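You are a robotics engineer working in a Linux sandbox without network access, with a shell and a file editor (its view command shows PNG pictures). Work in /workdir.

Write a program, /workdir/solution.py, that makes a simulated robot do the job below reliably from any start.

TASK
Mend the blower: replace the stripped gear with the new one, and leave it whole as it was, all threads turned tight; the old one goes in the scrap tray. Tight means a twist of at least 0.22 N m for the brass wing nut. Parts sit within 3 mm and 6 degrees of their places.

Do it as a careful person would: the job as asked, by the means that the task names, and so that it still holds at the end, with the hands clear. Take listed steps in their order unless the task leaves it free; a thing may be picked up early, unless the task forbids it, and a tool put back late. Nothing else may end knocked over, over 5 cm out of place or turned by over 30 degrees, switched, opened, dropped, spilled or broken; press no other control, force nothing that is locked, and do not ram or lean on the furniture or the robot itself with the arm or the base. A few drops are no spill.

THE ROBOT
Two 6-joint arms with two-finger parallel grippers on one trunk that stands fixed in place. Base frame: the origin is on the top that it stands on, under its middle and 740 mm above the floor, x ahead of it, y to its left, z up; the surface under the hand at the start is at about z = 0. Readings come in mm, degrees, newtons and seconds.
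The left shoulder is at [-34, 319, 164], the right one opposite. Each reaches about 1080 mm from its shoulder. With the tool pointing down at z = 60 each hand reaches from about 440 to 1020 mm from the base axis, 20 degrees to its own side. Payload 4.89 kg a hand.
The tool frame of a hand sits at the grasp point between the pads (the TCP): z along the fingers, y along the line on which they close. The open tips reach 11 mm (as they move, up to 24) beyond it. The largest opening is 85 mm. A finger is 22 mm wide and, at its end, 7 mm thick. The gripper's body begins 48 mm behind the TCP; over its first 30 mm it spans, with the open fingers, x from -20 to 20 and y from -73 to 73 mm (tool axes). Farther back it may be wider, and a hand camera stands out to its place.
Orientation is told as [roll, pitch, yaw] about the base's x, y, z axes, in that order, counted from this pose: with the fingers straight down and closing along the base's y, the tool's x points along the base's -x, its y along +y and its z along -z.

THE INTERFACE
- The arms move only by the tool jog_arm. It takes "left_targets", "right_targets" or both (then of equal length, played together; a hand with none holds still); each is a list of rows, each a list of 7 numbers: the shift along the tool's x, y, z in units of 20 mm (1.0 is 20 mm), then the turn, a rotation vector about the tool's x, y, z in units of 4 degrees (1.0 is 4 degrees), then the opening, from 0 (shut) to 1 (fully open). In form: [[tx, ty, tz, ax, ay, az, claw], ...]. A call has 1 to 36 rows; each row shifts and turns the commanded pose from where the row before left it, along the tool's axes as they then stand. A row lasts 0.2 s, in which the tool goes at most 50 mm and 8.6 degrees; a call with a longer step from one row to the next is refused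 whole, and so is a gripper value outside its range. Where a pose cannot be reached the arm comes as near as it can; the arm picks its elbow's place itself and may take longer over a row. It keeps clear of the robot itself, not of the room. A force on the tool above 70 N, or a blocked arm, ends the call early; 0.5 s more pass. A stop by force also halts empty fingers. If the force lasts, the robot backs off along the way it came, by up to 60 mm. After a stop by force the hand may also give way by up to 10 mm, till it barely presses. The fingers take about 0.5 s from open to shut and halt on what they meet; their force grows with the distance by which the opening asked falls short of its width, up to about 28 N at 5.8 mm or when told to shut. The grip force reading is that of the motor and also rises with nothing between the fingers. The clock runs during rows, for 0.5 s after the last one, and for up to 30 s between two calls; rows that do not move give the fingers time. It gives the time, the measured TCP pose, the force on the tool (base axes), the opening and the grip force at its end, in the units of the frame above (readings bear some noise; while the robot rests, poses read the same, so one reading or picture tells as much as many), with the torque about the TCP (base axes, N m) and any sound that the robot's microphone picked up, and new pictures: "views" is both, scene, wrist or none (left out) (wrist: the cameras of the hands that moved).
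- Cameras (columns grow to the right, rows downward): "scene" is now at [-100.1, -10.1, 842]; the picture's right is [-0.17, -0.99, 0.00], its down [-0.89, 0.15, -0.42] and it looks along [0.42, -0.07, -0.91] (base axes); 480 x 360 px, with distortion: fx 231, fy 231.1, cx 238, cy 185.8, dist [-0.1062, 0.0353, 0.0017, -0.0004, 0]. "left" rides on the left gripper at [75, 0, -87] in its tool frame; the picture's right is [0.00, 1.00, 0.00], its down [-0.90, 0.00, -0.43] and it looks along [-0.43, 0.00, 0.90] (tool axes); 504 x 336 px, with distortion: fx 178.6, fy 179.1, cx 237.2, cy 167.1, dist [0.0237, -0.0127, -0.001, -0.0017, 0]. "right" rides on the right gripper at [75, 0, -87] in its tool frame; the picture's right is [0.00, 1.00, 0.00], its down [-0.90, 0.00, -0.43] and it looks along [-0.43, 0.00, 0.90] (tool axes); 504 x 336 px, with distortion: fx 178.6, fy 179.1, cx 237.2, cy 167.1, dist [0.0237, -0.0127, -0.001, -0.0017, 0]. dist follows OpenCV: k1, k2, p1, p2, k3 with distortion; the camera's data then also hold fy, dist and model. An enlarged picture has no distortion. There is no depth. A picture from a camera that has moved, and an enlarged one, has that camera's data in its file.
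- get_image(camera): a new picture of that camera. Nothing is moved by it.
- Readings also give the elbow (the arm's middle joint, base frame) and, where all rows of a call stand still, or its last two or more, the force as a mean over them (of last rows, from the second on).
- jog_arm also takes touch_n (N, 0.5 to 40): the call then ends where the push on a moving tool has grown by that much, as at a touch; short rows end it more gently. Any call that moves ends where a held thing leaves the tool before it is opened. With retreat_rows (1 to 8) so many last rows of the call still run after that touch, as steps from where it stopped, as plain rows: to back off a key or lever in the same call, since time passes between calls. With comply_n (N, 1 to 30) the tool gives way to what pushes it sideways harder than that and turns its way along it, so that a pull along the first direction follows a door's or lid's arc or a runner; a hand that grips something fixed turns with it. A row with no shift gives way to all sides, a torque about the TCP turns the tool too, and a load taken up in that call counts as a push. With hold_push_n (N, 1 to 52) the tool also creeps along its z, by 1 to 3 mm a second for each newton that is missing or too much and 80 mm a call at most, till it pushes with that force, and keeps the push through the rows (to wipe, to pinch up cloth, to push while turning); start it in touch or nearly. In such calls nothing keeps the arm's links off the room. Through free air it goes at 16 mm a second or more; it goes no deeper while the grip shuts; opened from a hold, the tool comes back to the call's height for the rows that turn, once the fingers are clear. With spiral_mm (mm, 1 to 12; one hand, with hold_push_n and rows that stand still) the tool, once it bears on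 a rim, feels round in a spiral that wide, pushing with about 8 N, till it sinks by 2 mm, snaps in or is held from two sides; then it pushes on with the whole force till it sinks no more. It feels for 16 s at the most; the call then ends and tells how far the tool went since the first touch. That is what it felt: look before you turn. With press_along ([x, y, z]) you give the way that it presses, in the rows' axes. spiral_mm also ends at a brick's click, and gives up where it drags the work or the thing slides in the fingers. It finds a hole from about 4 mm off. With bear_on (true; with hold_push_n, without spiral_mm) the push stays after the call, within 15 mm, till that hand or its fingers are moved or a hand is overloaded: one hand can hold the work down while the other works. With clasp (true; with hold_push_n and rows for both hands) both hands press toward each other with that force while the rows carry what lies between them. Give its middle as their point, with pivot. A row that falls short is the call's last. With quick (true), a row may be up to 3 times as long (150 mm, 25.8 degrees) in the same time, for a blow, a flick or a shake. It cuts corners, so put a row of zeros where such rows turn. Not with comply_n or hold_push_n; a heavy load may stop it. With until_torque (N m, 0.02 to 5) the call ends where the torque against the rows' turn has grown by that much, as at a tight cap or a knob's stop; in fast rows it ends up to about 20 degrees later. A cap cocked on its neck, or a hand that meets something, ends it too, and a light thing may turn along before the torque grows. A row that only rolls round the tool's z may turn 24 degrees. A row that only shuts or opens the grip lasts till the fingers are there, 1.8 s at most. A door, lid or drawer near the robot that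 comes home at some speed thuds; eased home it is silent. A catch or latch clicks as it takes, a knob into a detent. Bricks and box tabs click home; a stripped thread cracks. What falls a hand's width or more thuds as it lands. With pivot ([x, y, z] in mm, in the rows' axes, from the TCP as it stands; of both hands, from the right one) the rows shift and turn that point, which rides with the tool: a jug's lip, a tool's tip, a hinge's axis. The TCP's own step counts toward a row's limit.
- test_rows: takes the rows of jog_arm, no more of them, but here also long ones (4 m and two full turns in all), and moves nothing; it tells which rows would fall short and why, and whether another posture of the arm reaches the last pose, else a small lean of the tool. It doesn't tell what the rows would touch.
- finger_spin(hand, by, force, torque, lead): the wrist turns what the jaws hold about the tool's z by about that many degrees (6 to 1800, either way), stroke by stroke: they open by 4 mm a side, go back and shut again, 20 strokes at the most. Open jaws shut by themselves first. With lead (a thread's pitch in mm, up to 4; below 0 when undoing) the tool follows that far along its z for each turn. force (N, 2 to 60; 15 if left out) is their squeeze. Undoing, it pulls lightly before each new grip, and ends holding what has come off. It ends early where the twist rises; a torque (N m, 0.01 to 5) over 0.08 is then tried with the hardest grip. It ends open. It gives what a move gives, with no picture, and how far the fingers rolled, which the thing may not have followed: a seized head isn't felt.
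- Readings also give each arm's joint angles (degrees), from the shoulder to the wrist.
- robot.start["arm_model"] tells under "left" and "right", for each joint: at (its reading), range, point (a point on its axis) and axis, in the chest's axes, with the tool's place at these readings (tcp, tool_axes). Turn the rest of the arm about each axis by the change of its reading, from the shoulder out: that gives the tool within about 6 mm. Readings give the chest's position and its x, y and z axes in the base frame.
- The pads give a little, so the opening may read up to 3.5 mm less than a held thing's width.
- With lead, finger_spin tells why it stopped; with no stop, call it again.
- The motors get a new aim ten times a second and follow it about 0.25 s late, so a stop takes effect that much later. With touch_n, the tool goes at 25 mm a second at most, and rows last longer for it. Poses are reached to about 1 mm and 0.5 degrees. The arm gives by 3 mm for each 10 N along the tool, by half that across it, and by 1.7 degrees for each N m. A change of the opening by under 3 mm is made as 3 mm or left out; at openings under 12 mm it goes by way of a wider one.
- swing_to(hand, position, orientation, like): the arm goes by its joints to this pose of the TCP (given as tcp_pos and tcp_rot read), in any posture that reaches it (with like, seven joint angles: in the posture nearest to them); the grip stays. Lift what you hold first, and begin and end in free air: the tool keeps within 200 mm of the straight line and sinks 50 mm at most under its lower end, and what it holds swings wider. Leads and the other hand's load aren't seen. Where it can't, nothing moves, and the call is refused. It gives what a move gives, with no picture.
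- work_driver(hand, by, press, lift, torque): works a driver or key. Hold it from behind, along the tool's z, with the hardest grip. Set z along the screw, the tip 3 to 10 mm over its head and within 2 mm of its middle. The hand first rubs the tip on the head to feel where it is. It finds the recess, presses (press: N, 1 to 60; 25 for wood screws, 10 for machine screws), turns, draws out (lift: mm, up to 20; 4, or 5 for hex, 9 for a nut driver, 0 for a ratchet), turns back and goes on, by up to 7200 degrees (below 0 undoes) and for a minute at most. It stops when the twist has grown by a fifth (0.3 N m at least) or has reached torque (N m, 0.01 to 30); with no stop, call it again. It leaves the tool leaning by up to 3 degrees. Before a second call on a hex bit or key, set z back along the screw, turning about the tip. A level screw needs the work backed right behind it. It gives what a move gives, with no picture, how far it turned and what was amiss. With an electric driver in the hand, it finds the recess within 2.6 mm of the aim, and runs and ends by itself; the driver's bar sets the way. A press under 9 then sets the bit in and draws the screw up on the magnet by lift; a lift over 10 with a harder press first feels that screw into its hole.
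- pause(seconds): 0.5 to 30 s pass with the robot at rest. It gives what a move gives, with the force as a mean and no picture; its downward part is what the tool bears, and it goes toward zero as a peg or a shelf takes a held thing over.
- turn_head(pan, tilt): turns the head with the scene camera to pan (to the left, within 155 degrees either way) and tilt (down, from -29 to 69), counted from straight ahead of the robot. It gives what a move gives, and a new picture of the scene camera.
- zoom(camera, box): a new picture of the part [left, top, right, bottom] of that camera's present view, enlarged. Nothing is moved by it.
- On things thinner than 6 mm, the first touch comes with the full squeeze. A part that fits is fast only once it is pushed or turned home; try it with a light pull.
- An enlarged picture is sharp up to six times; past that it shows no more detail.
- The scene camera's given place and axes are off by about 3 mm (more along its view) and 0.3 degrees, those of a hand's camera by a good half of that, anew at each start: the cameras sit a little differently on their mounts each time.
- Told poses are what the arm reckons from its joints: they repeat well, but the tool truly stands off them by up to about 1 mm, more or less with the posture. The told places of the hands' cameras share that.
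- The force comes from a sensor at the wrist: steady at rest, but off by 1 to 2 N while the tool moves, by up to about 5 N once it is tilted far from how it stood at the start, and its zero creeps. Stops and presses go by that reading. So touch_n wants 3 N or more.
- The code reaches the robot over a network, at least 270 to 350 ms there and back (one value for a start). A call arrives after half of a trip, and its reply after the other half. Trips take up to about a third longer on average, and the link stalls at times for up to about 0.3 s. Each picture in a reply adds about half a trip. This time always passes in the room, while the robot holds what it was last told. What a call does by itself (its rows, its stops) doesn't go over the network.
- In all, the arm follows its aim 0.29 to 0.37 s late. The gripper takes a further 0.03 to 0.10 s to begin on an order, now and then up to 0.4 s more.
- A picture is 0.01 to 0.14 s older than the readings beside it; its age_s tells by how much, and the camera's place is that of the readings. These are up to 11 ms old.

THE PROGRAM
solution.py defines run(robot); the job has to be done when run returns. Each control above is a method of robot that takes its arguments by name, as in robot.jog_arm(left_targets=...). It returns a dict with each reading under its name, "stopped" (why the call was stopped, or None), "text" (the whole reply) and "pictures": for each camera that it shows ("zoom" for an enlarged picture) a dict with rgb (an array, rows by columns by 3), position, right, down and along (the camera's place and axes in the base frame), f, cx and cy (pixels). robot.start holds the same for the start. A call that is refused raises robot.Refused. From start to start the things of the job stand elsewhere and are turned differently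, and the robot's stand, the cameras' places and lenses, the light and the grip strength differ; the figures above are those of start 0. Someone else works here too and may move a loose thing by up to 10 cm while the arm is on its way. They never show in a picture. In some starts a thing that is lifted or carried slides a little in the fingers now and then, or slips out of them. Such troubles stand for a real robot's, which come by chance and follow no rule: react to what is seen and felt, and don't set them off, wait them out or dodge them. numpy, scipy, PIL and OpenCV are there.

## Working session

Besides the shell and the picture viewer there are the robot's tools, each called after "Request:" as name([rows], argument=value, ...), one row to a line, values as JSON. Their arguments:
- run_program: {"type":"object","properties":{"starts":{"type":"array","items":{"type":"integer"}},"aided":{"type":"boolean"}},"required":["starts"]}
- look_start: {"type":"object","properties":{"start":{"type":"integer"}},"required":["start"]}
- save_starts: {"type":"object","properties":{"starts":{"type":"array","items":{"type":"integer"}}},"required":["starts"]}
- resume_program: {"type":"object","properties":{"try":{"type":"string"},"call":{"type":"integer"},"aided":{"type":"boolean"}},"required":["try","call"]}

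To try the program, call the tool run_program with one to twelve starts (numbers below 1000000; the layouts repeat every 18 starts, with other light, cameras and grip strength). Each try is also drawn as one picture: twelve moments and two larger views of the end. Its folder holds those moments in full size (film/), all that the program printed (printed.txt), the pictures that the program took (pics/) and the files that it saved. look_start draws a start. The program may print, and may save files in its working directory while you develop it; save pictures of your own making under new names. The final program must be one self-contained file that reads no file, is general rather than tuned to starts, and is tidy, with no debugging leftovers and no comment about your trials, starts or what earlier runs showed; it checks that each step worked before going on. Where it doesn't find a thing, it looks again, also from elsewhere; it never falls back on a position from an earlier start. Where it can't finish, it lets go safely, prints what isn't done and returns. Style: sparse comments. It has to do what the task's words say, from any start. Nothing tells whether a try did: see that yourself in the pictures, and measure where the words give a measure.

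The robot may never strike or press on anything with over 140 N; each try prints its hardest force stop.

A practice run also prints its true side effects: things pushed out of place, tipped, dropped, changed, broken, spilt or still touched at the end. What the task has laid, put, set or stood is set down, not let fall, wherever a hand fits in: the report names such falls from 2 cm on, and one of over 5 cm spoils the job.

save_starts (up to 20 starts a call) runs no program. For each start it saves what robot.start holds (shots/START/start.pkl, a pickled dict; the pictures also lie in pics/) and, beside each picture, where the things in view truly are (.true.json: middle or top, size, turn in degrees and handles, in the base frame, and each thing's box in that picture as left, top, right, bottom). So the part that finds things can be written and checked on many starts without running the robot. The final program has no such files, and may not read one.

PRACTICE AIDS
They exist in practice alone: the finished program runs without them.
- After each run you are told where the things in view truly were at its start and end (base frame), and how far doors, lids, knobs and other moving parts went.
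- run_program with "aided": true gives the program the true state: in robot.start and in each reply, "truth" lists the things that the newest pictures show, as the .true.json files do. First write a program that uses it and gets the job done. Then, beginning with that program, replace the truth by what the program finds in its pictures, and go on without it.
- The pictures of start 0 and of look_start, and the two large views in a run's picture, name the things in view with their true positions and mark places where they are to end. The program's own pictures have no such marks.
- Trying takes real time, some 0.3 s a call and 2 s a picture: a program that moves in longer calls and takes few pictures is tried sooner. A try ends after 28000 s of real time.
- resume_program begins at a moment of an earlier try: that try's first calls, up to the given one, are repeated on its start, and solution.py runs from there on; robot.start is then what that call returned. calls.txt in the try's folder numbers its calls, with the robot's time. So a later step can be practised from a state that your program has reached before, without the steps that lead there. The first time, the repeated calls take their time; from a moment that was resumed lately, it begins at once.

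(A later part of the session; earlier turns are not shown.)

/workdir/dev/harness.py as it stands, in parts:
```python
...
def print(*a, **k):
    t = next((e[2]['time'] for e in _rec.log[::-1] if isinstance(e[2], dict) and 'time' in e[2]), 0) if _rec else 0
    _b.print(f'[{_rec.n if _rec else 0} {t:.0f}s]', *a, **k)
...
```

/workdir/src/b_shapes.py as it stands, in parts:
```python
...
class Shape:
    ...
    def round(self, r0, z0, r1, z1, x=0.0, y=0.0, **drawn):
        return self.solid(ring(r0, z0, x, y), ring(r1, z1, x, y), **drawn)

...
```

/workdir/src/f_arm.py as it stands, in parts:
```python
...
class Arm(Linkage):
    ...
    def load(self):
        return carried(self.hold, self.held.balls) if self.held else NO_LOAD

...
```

```bash
cd /workdir && cat src/i_*.py; cat dev/harness.py
```

```text
# ---------------------------------------------------------------- the job

HOVER = 85.0
PITCH, TIGHT = 1.25, 0.32


class Job(Bench):
    def strain(self, arm, part, pose, grasp, touched):
        """How ill it suits the arm to grip the part there, and to rise with it."""
        tool = pose @ grasp
        slant = 0.0
        if self.blower in touched and part is not self.nut:
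            slant = abs(wrap(yaw_of(inv(self.blower.pose) @ tool), 180))
        if slant > 25:
            return np.inf
        poses = [tool, raised(tool, HOVER)]
        if self.blower in touched and part is self.nut:
            poses += [arm.pose([*arm.polar(tool)[:5], roll]) for roll in (-90, -45, 0, 45, 90)]
        load = NO_LOAD if pose is part.pose else carried(inv(grasp), part.balls)
        return slant / 2 + max(self.space.strain(arm, T, part.opening, load, part, touched) for T in poses)

    def round_about(self, thing):
        """What the fingers may come close to at that thing."""
        return [self.blower, *self.blower.parts] if thing is self.blower or thing in self.blower.parts else [thing]

    def goals(self, part, target):
        if target is self.blower:
            return part.alike(self.blower.pose @ part.seat)
        return [self.tray.pose @ frame(x, 0, 4, yaw) for x in (0, -22, 22) for yaw in range(0, 360, 40)]

    def choose(self, part, target):
        """The arm and grasp that serve best to take the part and bring it to the target."""
        best, choice = np.inf, None
        upright = part is self.nut and part in self.blower.parts
        for lean, arm in itertools.product([0] if upright else [0, 8, -8, 15, -15, 22, -22], self.arms):
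            extra = 4 * abs(lean) + 25 * (arm is not self.arm) + 15 * (not arm.calibrated)
            for turn in part.turns:
                grasp = part.grasp(turn, lean)
                cost = extra + self.strain(arm, part, part.pose, grasp, self.round_about(part)) if extra < best else best
                if cost < best and target:
                    cost += min(self.strain(arm, part, goal, grasp, self.round_about(target))
                                for goal in self.goals(part, target))
                if cost < best:
                    best, choice = cost, (arm, grasp)
                    said = arm.name, turn, lean, round(cost)  #dbg
        print('choose', part.name, target and target.name, choice and said)  #dbg
        return choice

    def take_hold(self, part, arm, grasp):
        """Close the fingers on the part, looking at it on the way."""
        seated = part in self.blower.parts
        base = self.blower if seated else part
        self.use(arm)
        if not arm.calibrated:
            self.calibrate(base)
        arm.opening = part.opening
        self.space.go(arm, raised(part.pose @ grasp, HOVER))
        self.sight(base, 20)
        if part is self.nut and seated:
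            local, _ = self.sight_on_blower(part, 90)
            self.blower.parts[part] = frame(z=local[2, 3], yaw=yaw_of(local))
            self.blower.update()
            grasp = min((part.grasp(turn) for turn in part.turns), key=lambda g: abs(arm.polar(part.pose @ g)[5]))
        above = part.boxes[0, 5] if not seated else 25
        arm.move(raised(part.pose @ grasp, HOVER), raised(part.pose @ grasp, above), pace=15)
        if not seated:
            self.sight(part)
        arm.settle(raised(part.pose @ grasp, above))
        if arm.rise(-above, pace=3, touch_n=6):
            raise Gone(base)
        arm.settle(part.pose @ grasp)
        arm.grip(0)
        print('  gripped', part.name, arm.gap, arm.reading('ft_force'), arm.reading('moment'), step_between(part.pose @ grasp, arm.at))  #dbg
        if abs(arm.gap - part.width) > 2:
            raise Gone(base)
        arm.held, arm.hold = part, inv(grasp)

    def pick(self, part, target=None):
        choice = self.choose(part, target)
        if not choice and target:
            self.pick(part)
            self.lay_down(shared=True)
            choice = self.choose(part, target)
        if not choice:
            raise Stuck(f'the {part.name} is out of reach')
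        self.take_hold(part, *choice)
        arm, seated = self.arm, part in self.blower.parts
        if seated and part is self.nut:
            self.unscrew()
        if seated and arm.rise(part.draw + 4, pace=4, touch_n=15):
            raise Stuck(f'the {part.name} does not come off')
        self.blower.parts.pop(part, None)
        self.blower.update()
        if arm.rise(HOVER - seated * (part.draw + 4), pace=15):
            raise Stuck(f'the {part.name} was lost')
        self.sight_held()

    def lower(self, goal):
        """Go straight down till the load bears; tells how far it then is above the goal."""
        self.arm.rise(goal[2, 3] - 4 - self.arm.at[2, 3], pace=2, touch_n=4)
        return self.arm.at[2, 3] - goal[2, 3]

    def let_go(self):
        arm, part = self.arm, self.arm.held
        arm.grip(part.opening)
        arm.held = None
        arm.rise(HOVER, pace=15)

    def set_down(self, pose):
        """Set the part down at the pose, which the hand is over already."""
        arm, part = self.arm, self.arm.held
        goal = pose @ inv(arm.hold)
        arm.move(raised(goal, 14), pace=15)
        short = self.lower(goal)
        print('  set down', part.name, round(short, 1))  #dbg
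        if short > 5:
            arm.rise(HOVER - short, pace=15)
            return False
        part.pose = pose
        self.let_go()
        return True

    def lay_down(self, shared=False):
        arm, part = self.arm, self.arm.held
        for spot in itertools.islice(self.space.free_spots(arm, part, shared), 12):
            poses = [frame(*spot, 0, yaw) @ frame(*-part.middle[:2]) @ part.rest for yaw in range(0, 360, 30)]
            costs = [self.strain(arm, part, pose, inv(arm.hold), []) for pose in poses]
            if min(costs) < np.inf:
                pose = poses[np.argmin(costs)]
                self.space.go(arm, raised(pose @ inv(arm.hold), HOVER))
                self.sight_held()
                if self.set_down(pose):
                    return
        raise Stuck(f'no room on the table for the {part.name}')

    def bring(self, target):
        """Carry the part over the target and look at both; tells which of the goals it is over."""
        arm, part = self.arm, self.arm.held
        costs = [self.strain(arm, part, goal, inv(arm.hold), self.round_about(target)) for goal in self.goals(part, target)]
        if min(costs) == np.inf:
            raise Stuck(f'the {target.name} is out of reach')
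        which = int(np.argmin(costs))
        self.space.go(arm, raised(self.goals(part, target)[which] @ inv(arm.hold), HOVER))
        self.sight_held()
        if part is not self.cover:
            self.sight(target, 20)
        else:  #dbg
            self.look(self.blower, self.blower.pose, 30)  #dbg
        return self.goals(part, target)[which]

    def put_aside(self, part):
        self.pick(part)
        self.lay_down()

    def scrap(self, part):
        self.pick(part, self.tray)
        if not self.set_down(self.bring(self.tray)):
            raise Stuck(f'the {part.name} met something over the tray')

    def put_on(self, part):
        self.pick(part, self.blower)
        arm, pose = self.arm, self.bring(self.blower)
        goal = pose @ inv(arm.hold)
        arm.move(raised(goal, part.draw + 5), pace=10)
        arm.settle(raised(goal, part.draw + 5), 0.25)
        for remedy in (self.rock, self.feel, self.rock, self.feel, None):
            short = self.lower(goal)
            print('  lowered', part.name, round(short, 2), arm.reading('ft_force'), arm.reading('moment'), step_between(goal, arm.at))  #dbg
            if short < 1.5:
                break
            if not remedy:
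                raise Stuck(f'the {part.name} does not go on')
            remedy()
        self.blower.parts[part] = inv(self.blower.pose) @ pose
        self.let_go()
        self.blower.update()
        self.sight(self.blower)
        self.blower.parts[part], _ = self.sight_on_blower(part)
        self.blower.update()

    def down(self):
        return (self.arm.at[:3, :3].T @ -UP).tolist()

    def rock(self):
        arm = self.arm
        swing = 1 if arm.held is self.cover else 2.5
        rows = [arm.row(np.r_[0, 0, 0, np.multiply(self.down(), way * swing)]) for way in [1] * 4 + [-1] * 8 + [1] * 4]
        arm.jog(rows, hold_push_n=5, press_along=self.down())
        print('  rock', self.link.readings['text'][-200:])  #dbg

    def feel(self):
        self.arm.jog([self.arm.row()] * 2, hold_push_n=8, spiral_mm=3, press_along=self.down())
        print('  feel', self.link.readings['text'][-300:])  #dbg

    def roll_rows(self, by, pace=22.5):
        count = int(np.ceil(abs(by) / pace))
        return [self.arm.row([0, 0, 0, 0, 0, by / count]) for _ in range(count)]

    def stroke_left(self, way):
        """How far the hand may still roll clockwise (way 1) or the other way (-1)."""
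        return 90 - way * self.arm.side * self.arm.polar(self.arm.at)[5]

    def regrip(self, way):
        """Let go of the nut, roll back by half a turn and grip its wings again."""
        arm = self.arm
        arm.opening = self.nut.opening
        rows = [arm.row(), *self.roll_rows(-180 * way), arm.row(), arm.row()]
        arm.opening = 0
        if arm.jog(rows + [arm.row()]) or abs(arm.gap - self.nut.width) > 2:
            raise Stuck('the wing nut was missed')

    def threaded(self):
        """Whether the nut holds against a light pull."""
        arm = self.arm
        before = arm.rest()
        arm.jog([arm.row([0, 0, -2.5, 0, 0, 0])] + [arm.row()] * 4)
        pull = (before - arm.reading('ft_force'))[2]
        print('  pull', before, round(pull, 1), arm.at[:3, 3])  #dbg
        arm.jog([arm.row([0, 0, 2.5, 0, 0, 0]), arm.row()])
        return pull > 3

    def unscrew(self):
        arm = self.arm
        turned = 0.0
        for _ in range(20):
            by = self.stroke_left(-1)
            if by > 5:
                rows = self.roll_rows(-by, 22.5 if turned else 6)
                rows.insert(len(rows) // 2, arm.row([0, 0, -PITCH * by / 360, 0, 0, 0]))
                arm.jog(rows + [arm.row()] * 2)
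                turned += by
                print('  undone', round(turned), arm.reading('ft_force'), arm.reading('moment'), arm.at[:3, 3], arm.gap)  #dbg
            if (arm.at @ arm.hold)[2, 3] > self.nut.seat[2, 3] - 2 and not self.threaded():
                return
            self.regrip(-1)
        raise Stuck('the wing nut does not come off')

    def screw_on(self):
        self.take_hold(self.nut, *self.choose(self.nut, None))
        arm = self.arm
        turned = 0.0
        arm.jog([arm.row([0, 0, 0.6, 0, 0, 0])])
        for _ in range(20):
            by = self.stroke_left(1)
            if by > 5:
                rows = self.roll_rows(by, 22.5 if turned < 1700 else 5)
                stopped = arm.jog([arm.row([0, 0, PITCH * by / 360, 0, 0, 0])] + rows + [arm.row()] * 2, until_torque=0.12)
                turned += by - self.stroke_left(1)
                print('  screwed', round(turned), arm.reading('ft_force'), arm.reading('moment'), arm.at[:3, 3], arm.gap, stopped)  #dbg
                if stopped:
                    break
            if turned < 500:  #dbg
                self.threaded()  #dbg
            self.regrip(1)
        for _ in range(30):
            arm.jog(self.roll_rows(1.5) + [arm.row()] * 3)
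            print('  twist', arm.polar(arm.at)[5].round(1), arm.reading('ft_force'), arm.reading('moment'), arm.gap)  #dbg
            if arm.reading('moment')[2] > TIGHT:
                break
        self.blower.parts[self.nut] = frame(z=102, yaw=yaw_of(inv(self.blower.pose) @ arm.at @ arm.hold))
        self.let_go()
        self.blower.update()
        self.sight(self.blower)
        self.sight_on_blower(self.nut)

    def recover(self, trouble):
        arm = self.arm
        if arm:
            if not arm.held:
                arm.grip(max(arm.opening, arm.gap + 15))
            arm.rise(HOVER, pace=10)
        if isinstance(trouble, Gone):
            self.find(trouble.thing)
        else:
            raise trouble

    def attempt(self, step, *parts):
        for _ in range(4):
            try:
                return step(*parts)
            except Stuck as trouble:
                print('trouble:', trouble)
                self.recover(trouble)
        raise Stuck('too many tries')

    def mend(self):
        self.survey()
        for part in (self.crank, self.nut, self.cover):
            self.attempt(self.put_aside, part)
        self.attempt(self.scrap, self.old)
        for part in (self.new, self.cover, self.nut):
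            self.attempt(self.put_on, part)
        self.attempt(self.screw_on)
        self.attempt(self.put_on, self.crank)
        self.use(None)


def run(robot):
    Job(robot).mend()


# ================= dev harness
import pickle as _pk, time as _time, os as _os, traceback as _tb
_real_run = run
class _Rec:
    def __init__(s, robot):
        s.robot, s.Refused, s.log, s.past, s.n = robot, robot.Refused, [], [], 0
        s.start = robot.start
        if REPLAY:
            old = _inflate(_pk.load(open(REPLAY[0], 'rb'))); s.start = old[0][2]; s.past = old[1:REPLAY[1] + 1]
        s.log.append(('start', {}, s.start))
    def __getattr__(s, name):
        def call(**k):
            s.n += 1
            if s.past:
                n0, k0, r = s.past.pop(0)
                assert n0 == name, ('replay diverged', s.n, n0, name)
                s.log.append((n0, k0, r))
            else:
                try: r = getattr(s.robot, name)(**k)
                except s.Refused as e: r = e
                s.log.append((name, k, r if isinstance(r, dict) else str(r)))
            if not isinstance(r, dict): raise s.Refused(str(r))
            return r
        return call
import builtins as _b
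_rec = None
def print(*a, **k):
    t = next((e[2]['time'] for e in _rec.log[::-1] if isinstance(e[2], dict) and 'time' in e[2]), 0) if _rec else 0
    _b.print(f'[{_rec.n if _rec else 0} {t:.0f}s]', *a, **k)
def run(robot):
    global _rec
    np.set_printoptions(precision=2, suppress=True, linewidth=200)
    _rec = _Rec(robot); t0 = _time.time()
    try: _real_run(_rec)
    except Exception: _tb.print_exc(); _b.print(_tb.format_exc())
    finally:
        for _, _, r in _rec.log:
            if isinstance(r, dict):
                for p in (r.get('pictures') or {}).values():
                    if isinstance(p.get('rgb'), np.ndarray): p['png'] = cv2.imencode('.png', p.pop('rgb'))[1].tobytes()
        _pk.dump(_rec.log, open('log.pkl', 'wb'))
        print('real', round(_time.time() - t0), 'cpu', round(_time.process_time()))
def _inflate(log):
    for _, _, r in log:
        if isinstance(r, dict):
            for p in (r.get('pictures') or {}).values():
                if 'png' in p: p['rgb'] = cv2.imdecode(np.frombuffer(p.pop('png'), np.uint8), 1)
    return log
```

```bash
cd /workdir && cat dev/t_leaf2.py dev/t_busy.py dev/t_tab.py dev/t_plan.py dev/x_survey2.py; cat runs/013_start12/printed.txt | head -150
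```

```text
from t_busy import *
LAY=load('lay.pkl')
def find_leaflet(picture, within):
    busy = cv2.blur(np.float32(cv2.cornerMinEigenVal(picture.layers[..., 0], 5, 3) > 0.018 ** 2), (9, 9))
    face = np.array([[z / 2, y, z] for z in np.linspace(25, 240, 6) for y in np.linspace(-185, 185, 9)])
    spots = CELLS[::3, ::3][within[::3, ::3]]
    cover = np.zeros(len(spots))
    for yaw in range(-90, 91, 10):
        pixels = picture.pixels(apply(frame(yaw=yaw), face) + np.c_[spots, np.zeros(len(spots))][:, None])
        cover = np.maximum(cover, cv2.remap(busy, pixels.astype(np.float32), None, cv2.INTER_LINEAR).mean(1))
    keep=cover > 0.9 * cover.max()
    return search(picture, leaflet_shape(), spots[keep], 12, range(-90, 91, 5), tries=8), cover.max(), keep.sum(), np.ptp(spots[keep],axis=0)
for s,L,r in overviews():
    p=Picture(r['pictures']['scene']); t0=time.time()
    top=Table(p,np.zeros((0,4))).top
    core=cv2.morphologyEx(np.uint8(top),cv2.MORPH_OPEN,disc(70))
    rect=cv2.minAreaRect(cv2.findNonZero(core))
    within=Table.depth(cv2.fillConvexPoly(np.zeros(top.shape,np.uint8),np.int32(cv2.boxPoints(rect)),1)>0)
    (F,e),c,n,ptp=find_leaflet(p,within>60)
    t=LAY[s%18]['leaflet']; Ft=frame(*t['centre'][:2],0,t['yaw']+90)@frame(-96.5)
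    print(s,step_between(Ft,F)[[0,1,5]].round(),round(e,2),round(c,2),n,ptp,'rect',np.round(np.array(rect[1])*4),round(rect[2]),round(within[cell_of(Ft[:2,3])]),round(time.time()-t0,1))
from lib import *
def overviews():
    for d in sorted(glob.glob('/workdir/runs/01[134]*')):
        L=loadlog(d+'/log.pkl'); s=int(d.split('start')[1])
        rs=[r for n,k,r in L if n=='turn_head']
        if not rs: continue
        r=rs[0] if '011_' in d else rs[-1] if s==33 else rs[1]
        yield s,L,r
def busy(p):
    g=p.layers[...,0]
    e=np.sqrt(np.maximum(cv2.cornerMinEigenVal(g,5,3),0))
    return e
if __name__=='__main__':
    ims=[]
    for s,L,r in overviews():
        p=Picture(r['pictures']['scene']); e=busy(p)
        m=cv2.blur(np.float32(e>0.018),(21,21))
        ims.append(label(cv2.resize(cv2.applyColorMap(np.uint8(m*255),cv2.COLORMAP_INFERNO),None,fx=.55,fy=.55),str(s)))
    sheet(ims,6)
from t_busy import *
ims=[]
for s,L,r in overviews():
    p=Picture(r['pictures']['scene'])
    t=Table(p,np.zeros((0,4)))
    im=np.ascontiguousarray(p.rgb[...,::-1])
    for c in cv2.findContours(np.uint8(t.top),cv2.RETR_LIST,cv2.CHAIN_APPROX_NONE)[0]:
        P=CELLS[c[:,0,1],c[:,0,0]]; uv=p.pixels(np.c_[P,np.zeros(len(P))])
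        cv2.polylines(im,[np.int32(uv)],True,(255,0,255),2)
    ims.append(label(cv2.resize(im[40:340],None,fx=.66,fy=.66,interpolation=cv2.INTER_AREA),str(s)))
sheet(ims,5)
from lib import *
LAY=load('lay.pkl')
L=loadlog('011_start54')
class R:
    Refused=Exception
    start=L[0][2]
import io,contextlib
for i in range(18):
    T=LAY[i]; J=Job(R); J.link.readings=L[5][2]
    for a in J.arms: J.space.note_parked(a)
    J.place(J.blower,frame(*T['brass wing nut']['centre'][:2],0,T['brass wing nut']['yaw']))
    J.new.pose=frame(*T['new gear']['centre'][:2],0,T['new gear']['yaw'])
    t=T['scrap tray']; J.tray.pose=frame(*(t.get('top') or t['centre'])[:2],0,t['yaw'])
    t=T['leaflet']; J.leaflet.pose=frame(*t['centre'][:2],0,t['yaw']+90)@frame(-96.5)
    t0=time.time(); f=io.StringIO()
    with contextlib.redirect_stdout(f):
        for part,tg in ((J.crank,None),(J.nut,None),(J.cover,None),(J.old,J.tray),(J.new,J.blower)):
            c=J.choose(part,tg)
            if c: J.arm=c[0]; c[0].calibrated=True
            else: J.choose(part,None)
            if part in J.blower.parts: del J.blower.parts[part]; part.pose=None; J.blower.update()
    print(i,f.getvalue().replace('choose ','').replace(' None (',' (').replace('\n',' | ').replace("'",''),round(time.time()-t0,1))
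def run(robot):
    job = Job(robot)
    try: job.survey()
    finally:
        for n in ('left','right'): job.link('get_image', camera=n)
[4 7s] find blower scene [ 192. -131.] 104 -> [ 206. -158.] -55 0.47
[5 7s]   go left [ 36. 255. 685.] [ 45. 100. 763.   0.   0.   0.] 2 685
[7 11s]   go right [  36. -255.  685.] [ 45. 100. 763.   0.   0.   0.] 2 685
[9 16s] leaflet [752. 175.] 0 0.4
[10 16s] find scrap tray scene [278. 266.] 64 -> [275. 263.] 89 0.38
[11 16s] find new gear scene [ 294. -379.] 35 -> [ 295. -382.] 16 0.47
[11 16s] choose crank None ('left', 0, 0, 45)
[12 16s]   go left [ 234. -197.  228.] [  62.  627.  306.   -0.    0. -100.] 2 685
[14 27s]   sight blower [-5.55  3.23 -0.76  0.02  0.01 -0.39] 0.49
[15 27s]   go left [ 233. -191.  278.] [ 62. 620. 356.  -0.   0.  -0.] 2 278
[17 32s]   sight blower [ 1.81 -2.5   0.35  0.    0.03  0.12] 0.56
[18 32s]   go left [ 232. -194.  228.] [ 62. 623. 306.  -0.   0. 100.] 2 279
[20 37s]   sight blower [ 2.22  2.24 -0.54 -0.08 -0.05  0.24] 0.54
[20 37s] mount left [ 1.56 -0.92 -1.57 -0.22  0.12  0.04] [0.54, 0.58, 0.61] [ 206.44 -153.91   -1.03] -54.88 0.12
[21 37s]   go left [ 240. -202.  236.] [ 62. 645. 314.   0.   3.   7.] 2 236
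[23 42s]   sight blower [-0.42  0.05  0.66  0.06  0.09 -0.07] 0.59
[29 53s]   gripped crank 19.9 [-0.1  0.5  0.8] [ 0.01 -0.01  0.02] [ 0.29  0.02 -0.39 -0.2   0.02  0.06]
[32 57s]   held crank [ 0.31 -0.14  0.43  0.08 -0.2   0.07] 0.42 0.65
[33 57s]   go left [386. -60. 113.] [ 42. 586. 190.   1.   5.  12.] 2 237
[35 60s]   held crank [-0.28 -0.11  0.1   0.03 -0.6  -0.09] 0.63 0.74
[37 66s]   set down crank 0.1
[39 69s] choose wing nut None ('left', 270, 0, 8)
[40 69s]   go left [ 206. -154.  214.] [ 63. 576. 292.  -0.  -0. -82.] 2 214
[42 74s]   sight blower [ 0.41  0.08 -0.07 -0.09  0.07 -0.09] 0.57
[43 74s]   on blower wing nut [ 0.14 -0.18 -7.41 -1.7  -0.21  0.26] 0.66
[52 89s]   gripped wing nut 41.7 [ 0.  -0.1 -0.2] [0.01 0.02 0.  ] [ 0.26 -0.3  -0.34  0.25 -0.12  0.23]
[53 97s]   undone 173 [-3.5  0.8 -0.8] [-0.26 -0.05 -0.04] [ 205.8 -153.7  130.2] 41.7
[55 104s]   undone 353 [-3.  -0.5 -0.2] [ 0.02  0.06 -0.03] [ 206.1 -153.6  131. ] 41.7
[57 112s]   undone 533 [-3.5  0.8 -0.6] [-0.18 -0.03 -0.02] [ 205.8 -153.9  131.7] 41.7
[59 119s]   undone 713 [-3.1 -0.2 -0.3] [ 0.    0.04 -0.03] [ 205.9 -154.   132.2] 41.7
[61 127s]   undone 893 [-3.2  0.1 -0.4] [ 0.01  0.02 -0.05] [ 206.  -153.8  132.7] 41.7
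[63 135s]   undone 1073 [-2.8 -0.8  0. ] [ 0.06  0.05 -0.02] [ 205.7 -153.9  133. ] 41.7
[65 142s]   undone 1253 [-3.6  0.8  1.5] [-0.08  0.06 -0.03] [ 206.1 -153.5  133.6] 41.7
[67 150s]   undone 1433 [-3.4  0.  -0.5] [ 0.   -0.01 -0.03] [ 206.  -153.8  134.1] 41.7
[69 158s]   undone 1613 [-3.5  0.3  0. ] [ 0.01 -0.01 -0.05] [ 205.9 -153.7  134.9] 41.7
[71 166s]   undone 1793 [-3.2 -0.3  0. ] [ 0.02  0.03 -0.04] [ 206.1 -153.7  135.5] 42.1
[73 169s]   pull [-3.  -0.3  0.1] 4.5 [ 206.1 -153.7  135.5]
[76 178s]   undone 1973 [-2.8 -0.4  0.1] [ 0.03  0.05 -0.04] [ 206.  -153.6  135.9] 42.1
[78 181s]   pull [-2.9 -0.2  0.5] 4.9 [ 206.  -153.6  135.9]
[81 190s]   undone 2153 [-3.  -0.4 -0.1] [-0.02  0.06 -0.03] [ 206.  -153.8  136.6] 42.1
[83 194s]   pull [-3.1 -0.3  0. ] 7.0 [ 206.  -153.8  136.6]
[86 203s]   undone 2333 [ 0.1 -0.1  0.3] [-0.01  0.04  0.  ] [ 206.  -153.5  136.9] 42.1
[88 206s]   pull [ 0.1 -0.3  0. ] 1.0 [ 206.4 -153.5  139.5]
[92 211s]   held wing nut [-0.16  0.06  1.3   0.26 -0.75 -3.2 ] 0.34 0.68
[93 211s]   go left [380.  60. 114.] [ 32. 466. 192.  -0.   1.  -1.] 2 223
[95 215s]   held wing nut [-0.63 -0.5   0.06  0.11  0.5  -0.06] 0.32 0.66
[97 221s]   set down wing nut -1.2
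[99 224s] choose cover None ('left', 0, 0, 5)
[100 224s]   go left [ 220. -173.  197.] [ 62. 600. 276.   0.   0.   7.] 2 198
[102 228s]   sight blower [-0.32  0.11 -0.02  0.09 -0.07  0.13] 0.63
[111 242s]   gripped cover 26.1 [ 0.3 -0.3 -0.3] [-0.03  0.09  0.04] [ 0.1  -0.3   0.7   0.01 -0.08  0.39]
[114 247s]   held cover [-0.22 -0.22 -0.85  0.13 -0.18 -0.1 ] 0.44 0.66
[115 247s]   go left [583.  38. 115.] [ 24. 635. 193.  -0.   0.  -6.] 4 240
[117 254s]   held cover [0.12 0.11 0.17 0.02 0.16 0.15] 0.64 0.73
[119 259s]   set down cover -0.2
[121 263s] choose stripped gear scrap tray ('left', 0, 0, 5)
[122 263s]   go left [ 206. -153.  177.] [ 63. 576. 255.  -0.  -0.   8.] 4 180
[124 268s]   sight blower [-0.3  -0.38  0.42 -0.01  0.11 -0.08] 0.38
[132 282s]   gripped stripped gear 24.2 [ 2.3 -1.2 -0.1] [ 0.01 -0.05  0.  ] [-0.39  0.03  0.14 -0.4   0.01  0.11]
[135 287s]   held stripped gear [ 0.67 -0.    0.04  0.15 -0.44 -0.23] 0.19 0.36
[136 287s]   go left [276. 264. 127.] [  6. 232. 206.   0.   1.  15.] 4 180
[138 294s]   held stripped gear [ 0.2  -0.09  0.39  0.15  0.24 -0.01] 0.2 0.38
[139 294s]   sight scrap tray [ 5.78  0.9  -0.11  0.05 -0.03  0.37] 0.55
[141 301s]   set down stripped gear -0.0
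[143 304s] choose new gear blower ('left', 280, 0, 8)
[144 304s]   go left [ 295. -382.  123.] [ 64. 825. 202.   0.   0.   0.] 2 128
[146 312s]   sight new gear [ 2.08  4.54 -0.17 -0.01 -0.01  0.03] 0.46
[148 315s]   sight new gear [ 0.11  0.12 -0.01 -0.    0.01 -0.11] 0.47
[156 327s]   gripped new gear 24.2 [ 0.4 -0.3  0.1] [0.09 0.11 0.01] [-0.33 -0.38  0.59 -0.2   0.01  0.18]
[158 329s]   held new gear [ 0.24  0.36 -0.77  0.03 -0.41 -0.2 ] 0.31 0.54
[159 329s]   go left [ 206. -154.  177.] [ 63. 579. 255.   0.   1.   7.] 4 240
[161 334s]   held new gear [ 0.41 -0.21  0.02  0.28  0.12 -0.01] 0.24 0.55
[162 334s]   sight blower [-0.12  0.11  0.16 -0.   -0.01  0.14] 0.46
[167 349s]   lowered new gear 0.05 [ 0.4 -0.2 -1.9] [0.03 0.07 0.01] [-0.05  0.45 -0.05  0.41 -0.27  0.34]
[170 352s]   sight blower [ 0.26  0.11 -0.05  0.03  0.04 -0.03] 0.39
[171 352s]   on blower new gear [ 0.17  0.25  0.05 -0.35 -0.18 80.01] 0.43
[171 352s] choose cover blower ('left', 0, 0, 5)
[172 352s]   go left [583.  38. 116.] [ 24. 634. 194.  -0.   0.  -6.] 4 180
[174 359s]   sight cover [ 0.26 -0.89 -0.19 -0.01  0.06  0.14] 0.74
[176 362s]   sight cover [ 0.59  3.24  0.04 -0.01  0.01  2.18] 0.03
[176 362s] trouble: the cover is not where it was
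[179 368s]   go left [580.  39. 290.] [ 24. 630. 368.  -0.   0.  -0.] 2 290
[182 370s] find cover left [518.  48.] 74 -> [502.  57.] -29 0.78
[182 370s] choose cover blower ('left', 0, 0, 5)
[183 370s]   go left [523.  45. 116.] [ 26. 580. 194.   0.   0.  -3.] 2 291
[185 376s]   sight cover [-0.02 -0.15 -0.18 -0.02  0.04  0.02] 0.76
[187 379s]   sight cover [-0.36  0.36  0.04 -0.03 -0.03  0.  ] 0.73
[195 390s]   gripped cover 26.1 [-0.5 -0.3  0. ] [0.14 0.16 0.04] [ 0.18  0.    0.09 -0.05 -0.31 -0.27]
[197 392s]   held cover [-0.44 -0.2   0.2   0.2   0.22  0.25] 0.6 0.74
[198 392s]   go left [ 220. -173.  198.] [ 62. 599. 276.  -0.  -0.   8.] 4 240
[200 398s]   held cover [ 0.04  0.45 -0.05 -0.14 -0.01 -0.06] 0.46 0.67
[206 412s]   lowered cover -0.11 [ 0.  -0.2 -2. ] [-0.05  0.01  0.  ] [ 0.2   0.29  0.11 -0.12 -0.01 -0.08]
[209 415s]   sight blower [ 0.23 -0.22 -0.19  0.02 -0.07  0.11] 0.63
[210 415s]   on blower cover [ 0.02  0.01 -0.3   0.12 -0.13 -0.04] 0.63
[210 415s] choose wing nut blower ('left', 270, 0, 8)
[211 415s]   go left [380.  60. 112.] [ 32. 463. 190.  -0.   0.   2.] 2 197
[213 420s]   sight wing nut [ 0.2   0.01 -0.18 -0.1   0.02  0.36] 0.66
[215 423s]   sight wing nut [ 0.19  0.24 -0.32 -0.11  0.01 -0.15] 0.58
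[223 435s]   gripped wing nut 41.7 [ 0.2  0.2 -0.2] [-0.01  0.04  0.  ] [-0.28 -0.67  0.02 -0.33 -0.09  0.12]
[225 437s]   held wing nut [-0.51 -0.22  0.32  0.84 -0.22 -1.08] 0.39 0.66
[226 437s]   go left [ 207. -154.  222.] [ 63. 574. 301.  -0.  -1. -83.] 2 223
[228 442s]   held wing nut [ 0.73  0.84 -0.01  0.14 -0.17  0.14] 0.16 0.71
[229 442s]   sight blower [ 0.21  0.02 -0.31 -0.12 -0.01  0.06] 0.57
[234 452s]   lowered wing nut -0.98 [ 0.1 -0.2  0.8] [ 0.07 -0.01  0.01] [ 0.07  0.13  0.99  0.14 -0.23  0.25]
[237 456s]   sight blower [-0.27 -0.26 -0.04 -0.12 -0.02 -0.08] 0.55
[238 456s]   on blower wing nut [ 0.07 -0.09 -0.26 -1.71 -0.09 -0.94] 0.67
[238 456s] choose wing nut None ('left', 270, 0, 7)
[239 456s]   go left [ 207. -153.  221.] [ 62. 573. 300.   2.  -0. -84.] 2 222
[241 458s]   sight blower [ 0.34  0.19  0.21  0.07 -0.01  0.09] 0.59
[242 458s]   on blower wing nut [ 0.06 -0.11 -0.54 -1.74 -0.1  -1.07] 0.68
[249 472s]   gripped wing nut 41.7 [-3.3  4.3  0.7] [-0.05 -0.02  0.01] [-0.09 -0.28 -0.6   0.09  0.12 -0.06]
[251 475s]   screwed 7 [-3.5  4.9  3. ] [-0.03  0.01  0.04] [ 206.3 -153.7  136.9] 41.7 None
[253 478s]   pull [-3.7  4.6  3.2] 5.1 [ 206.3 -153.7  136.9]
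[256 488s]   screwed 187 [-3.7  4.2  0.9] [ 0.02 -0.05  0.03] [ 206.1 -153.8  135.3] 41.7 None
[258 491s]   pull [-3.   4.1  1.3] 7.3 [ 206.1 -153.8  135.4]
[261 501s]   screwed 367 [-3.1  4.3  0.6] [-0.11 -0.03  0.04] [ 206.4 -153.7  134.9] 41.7 None
[263 504s]   pull [-2.5  3.6  0.2] 6.4 [ 206.4 -153.7  134.9]
[266 514s]   screwed 548 [-2.7  3.6  1. ] [0.03 0.07 0.03] [ 206.2 -153.7  134.8] 41.7 None
[268 523s]   screwed 728 [-3.3  4.4  0.7] [-0.07 -0.02  0.04] [ 206.3 -153.8  133.7] 41.7 None
[270 531s]   screwed 908 [-3.4  0.4  0.2] [0.01 0.02 0.04] [ 206.1 -153.8  133.3] 41.7 None
[272 539s]   screwed 1088 [-0.3  4.6  0.5] [-0.06  0.    0.04] [ 206.4 -153.7  132.5] 41.7 None
[274 547s]   screwed 1268 [0.  4.4 0.4] [-0.04 -0.02  0.02] [ 206.4 -153.7  132. ] 41.7 None
[276 555s]   screwed 1448 [-0.1  3.8  0.1] [-0.02  0.03  0.04] [ 206.5 -153.7  131.5] 41.7 None
[278 563s]   screwed 1628 [-3.4  4.7  0.8] [-0.02 -0.01  0.04] [ 206.1 -154.   130.9] 41.7 None
[280 572s]   screwed 1809 [-0.6  4.9  1.1] [-0.04 -0.05 -0.01] [ 206.4 -153.8  130. ] 41.7 None
[283 588s]   screwed 1989 [-0.1  4.4  0. ] [-0.01  0.04  0.04] [ 206.4 -153.8  129.5] 41.7 None
[286 603s]   screwed 2168 [-3.1  4.2  0.7] [-0.02  0.01  0.08] [ 206.3 -153.8  128.7] 41.7 None
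[288 609s]   screwed 2170 [-0.1  0.6  0.2] [ 0.01  0.02 -0.13] [ 206.8 -153.5  128.7] 41.7 stopped in row 3 (left hand): the torque grew by the amount asked; the commanded pose is now the measured one
[289 611s]   twist 87.5 [ 0.3 -0.1 -0.5] [0.02 0.05 0.12] 41.7
[290 613s]   twist 86.2 [ 0.2 -0.2  0.1] [0.02 0.04 0.14] 41.7
[291 614s]   twist 84.6 [ 0.4 -0.3 -0.3] [0.03 0.07 0.16] 41.7
[292 616s]   twist 83.3 [-0.9  0.7  0.2] [-0.2  -0.12  0.14] 41.7
[293 618s]   twist 81.6 [ 1.  -1.4 -0.6] [-0.16  0.    0.15] 41.7
[294 620s]   twist 80.3 [ 0.1 -0.7 -0.6] [-0.19 -0.09  0.15] 41.7
[295 621s]   twist 78.5 [-0.5  1.6  2.3] [0.09 0.11 0.28] 41.7
[296 623s]   twist 77.3 [ 0.5 -0.7 -0.7] [-0.25 -0.03  0.17] 41.7
[297 625s]   twist 75.8 [ 0.2  0.4 -0.3] [-0.25 -0.05  0.24] 41.7
[298 626s]   twist 74.4 [ 0.4 -0.5 -0.1] [ 0.09 -0.02  0.29] 41.7
[299 628s]   twist 72.9 [ 0.2 -0.3 -0.9] [-0.19 -0.03  0.24] 41.7
[300 630s]   twist 71.4 [ 0.5 -2.1 -0.9] [-0.01 -0.06  0.28] 41.7
[301 632s]   twist 69.9 [-0.3  0.3  1.2] [0.29 0.02 0.32] 42.1
[302 633s]   twist 68.6 [0.  1.  0.7] [-0.2   0.04  0.35] 42.1
[305 637s]   sight blower [-0.07 -0.04 -0.18  0.03 -0.02 -0.08] 0.6
[306 637s]   on blower wing nut [  0.02   0.09  -8.05  -1.03  -1.46 154.72] 0.68
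[306 637s] choose crank blower ('left', 0, 0, 5)
[307 637s]   go left [385. -60. 113.] [ 42. 585. 190.   1.   5.  12.] 2 214
[309 641s]   sight crank [ 0.32 -0.09 -0.08 -0.11  0.01  0.35] 0.59
[311 644s]   sight crank [-0.02  0.55  0.01  0.02 -0.01 -0.18] 0.56
[319 655s]   gripped crank 19.9 [ 0.8 -0.2 -0.2] [0.06 0.14 0.01] [0.3  0.27 0.61 0.02 0.2  0.07]
[321 657s]   held crank [-0.82 -0.3  -0.74  0.14 -0.08  0.41] 0.01 0.75
```

```bash
cd /workdir && ls runs/013_start12 runs/013_start12/film; tail -12 runs/013_start12/printed.txt; nproc; python - <<'E'
import pickle
L=pickle.load(open('dev/lay.pkl','rb'))
for i in range(18):
    T=L[i]
    print(i,{k:([round(v) for v in (t.get('centre') or t.get('top'))],round(t['yaw'])) for k,t in T.items() if k in('brass wing nut','new gear','scrap tray','leaflet')}, [k for k in T if k not in('brass wing nut','new gear','scrap tray','leaflet')] if i<2 else '')
E
```

```text
runs/013_start12:
calls.txt
film
film.png
log.pkl
pics
printed.txt
solution.py

runs/013_start12/film:
00_0s.png
01_16s.png
02_51s.png
03_75s.png
04_119s.png
05_150s.png
06_224s.png
07_286s.png
08_398s.png
09_491s.png
10_641s.png
11_681s.png
[309 641s]   sight crank [ 0.32 -0.09 -0.08 -0.11  0.01  0.35] 0.59
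[311 644s]   sight crank [-0.02  0.55  0.01  0.02 -0.01 -0.18] 0.56
[319 655s]   gripped crank 19.9 [ 0.8 -0.2 -0.2] [0.06 0.14 0.01] [0.3  0.27 0.61 0.02 0.2  0.07]
[321 657s]   held crank [-0.82 -0.3  -0.74  0.14 -0.08  0.41] 0.01 0.75
[322 657s]   go left [ 239. -200.  236.] [ 62. 632. 314.  -0.   0.   8.] 2 236
[324 661s]   held crank [ 0.39  0.3   0.01 -0.1  -0.1  -0.45] 0.37 0.68
[325 661s]   sight blower [-0.22  0.25  0.13  0.07 -0.05 -0.01] 0.56
[330 672s]   lowered crank -0.69 [ 0.3 -0.4  0.5] [0.06 0.03 0.03] [ 0.28  0.03  0.69  0.02 -0.03 -0.22]
[333 675s]   sight blower [-0.09 -0.14 -0.11  0.02 -0.   -0.03] 0.57
[334 675s]   on blower crank [ 0.08 -0.01 -0.66 -0.41  2.33 -0.04] 0.69
[335 675s]   go left [ 36. 255. 685.] [ 45. 100. 763.   0.   0.   0.] 2 685
[336 681s] real 1071 cpu 23
2
0 {'new gear': ([290, -424, 13], -108), 'brass wing nut': ([221, -217, 113], -84), 'scrap tray': ([327, 320, 4], -90), 'leaflet': ([598, -369, 133], -86)} ['blower housing', 'crank wheel', 'gear cover', 'hand crank']
1 {'new gear': ([419, -315, 13], -43), 'brass wing nut': ([315, -103, 113], -46), 'scrap tray': ([108, 77, 4], -48), 'leaflet': ([581, -25, 133], -41)} ['blower housing', 'crank wheel', 'gear cover', 'hand crank']
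2 {'new gear': ([259, -270, 13], -100), 'brass wing nut': ([359, 152, 113], -143), 'scrap tray': ([327, 420, 12], -90), 'leaflet': ([619, -315, 133], -86)} 
3 {'new gear': ([226, -452, 13], -96), 'brass wing nut': ([174, 2, 113], -87), 'scrap tray': ([227, 320, 4], -90), 'leaflet': ([437, -381, 133], -93)} 
4 {'new gear': ([214, -368, 13], -88), 'brass wing nut': ([309, 142, 113], -144), 'scrap tray': ([327, 420, 12], -90), 'leaflet': ([645, -163, 133], -94)} 
5 {'new gear': ([272, -359, 13], -93), 'brass wing nut': ([208, 105, 113], -67), 'scrap tray': ([277, 370, 12], -90), 'leaflet': ([575, -353, 133], -94)} 
6 {'new gear': ([166, -286, 13], -100), 'brass wing nut': ([464, 155, 113], -150), 'scrap tray': ([327, 420, 12], -90), 'leaflet': ([630, -259, 133], -92)} 
7 {'new gear': ([265, -528, 13], -92), 'brass wing nut': ([194, -203, 113], -77), 'scrap tray': ([177, 270, 4], -90), 'leaflet': ([500, -444, 133], -98)} 
8 {'new gear': ([360, -306, 13], -92), 'brass wing nut': ([337, 158, 113], -110), 'scrap tray': ([277, 470, 4], -90), 'leaflet': ([632, -206, 133], -90)} 
9 {'new gear': ([202, -371, 13], -96), 'brass wing nut': ([303, -249, 113], -135), 'scrap tray': ([277, 270, 4], -90), 'leaflet': ([607, -373, 133], -83)} 
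10 {'new gear': ([262, -504, 13], -90), 'brass wing nut': ([217, 9, 113], -87), 'scrap tray': ([177, 270, 4], -90), 'leaflet': ([441, -450, 133], -92)} 
11 {'new gear': ([304, -390, 13], -70), 'brass wing nut': ([250, -279, 113], -107), 'scrap tray': ([204, 21, 12], -106), 'leaflet': ([593, -47, 133], -34)} 
12 {'new gear': ([296, -378, 13], -104), 'brass wing nut': ([207, -154, 113], -55), 'scrap tray': ([277, 270, 4], -90), 'leaflet': ([522, -412, 133], -82)} 
13 {'new gear': ([168, -341, 13], -97), 'brass wing nut': ([260, 127, 113], -118), 'scrap tray': ([277, 420, 4], -90), 'leaflet': ([621, -185, 133], -91)} 
14 {'new gear': ([292, -302, 13], -85), 'brass wing nut': ([193, -210, 113], -36), 'scrap tray': ([277, 370, 4], -90), 'leaflet': ([556, -351, 133], -102)} 
15 {'new gear': ([285, -354, 13], -90), 'brass wing nut': ([242, -134, 113], -49), 'scrap tray': ([296, 132, 4], 180), 'leaflet': ([622, -238, 133], -93)} 
16 {'new gear': ([364, -338, 13], -76), 'brass wing nut': ([203, -215, 113], -35), 'scrap tray': ([272, 75, 12], -147), 'leaflet': ([591, -277, 133], -105)} 
17 {'new gear': ([394, -208, 13], -60), 'brass wing nut': ([224, -87, 113], -38), 'scrap tray': ([14, 173, 4], 28), 'leaflet': ([496, 47, 133], -41)} 
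```

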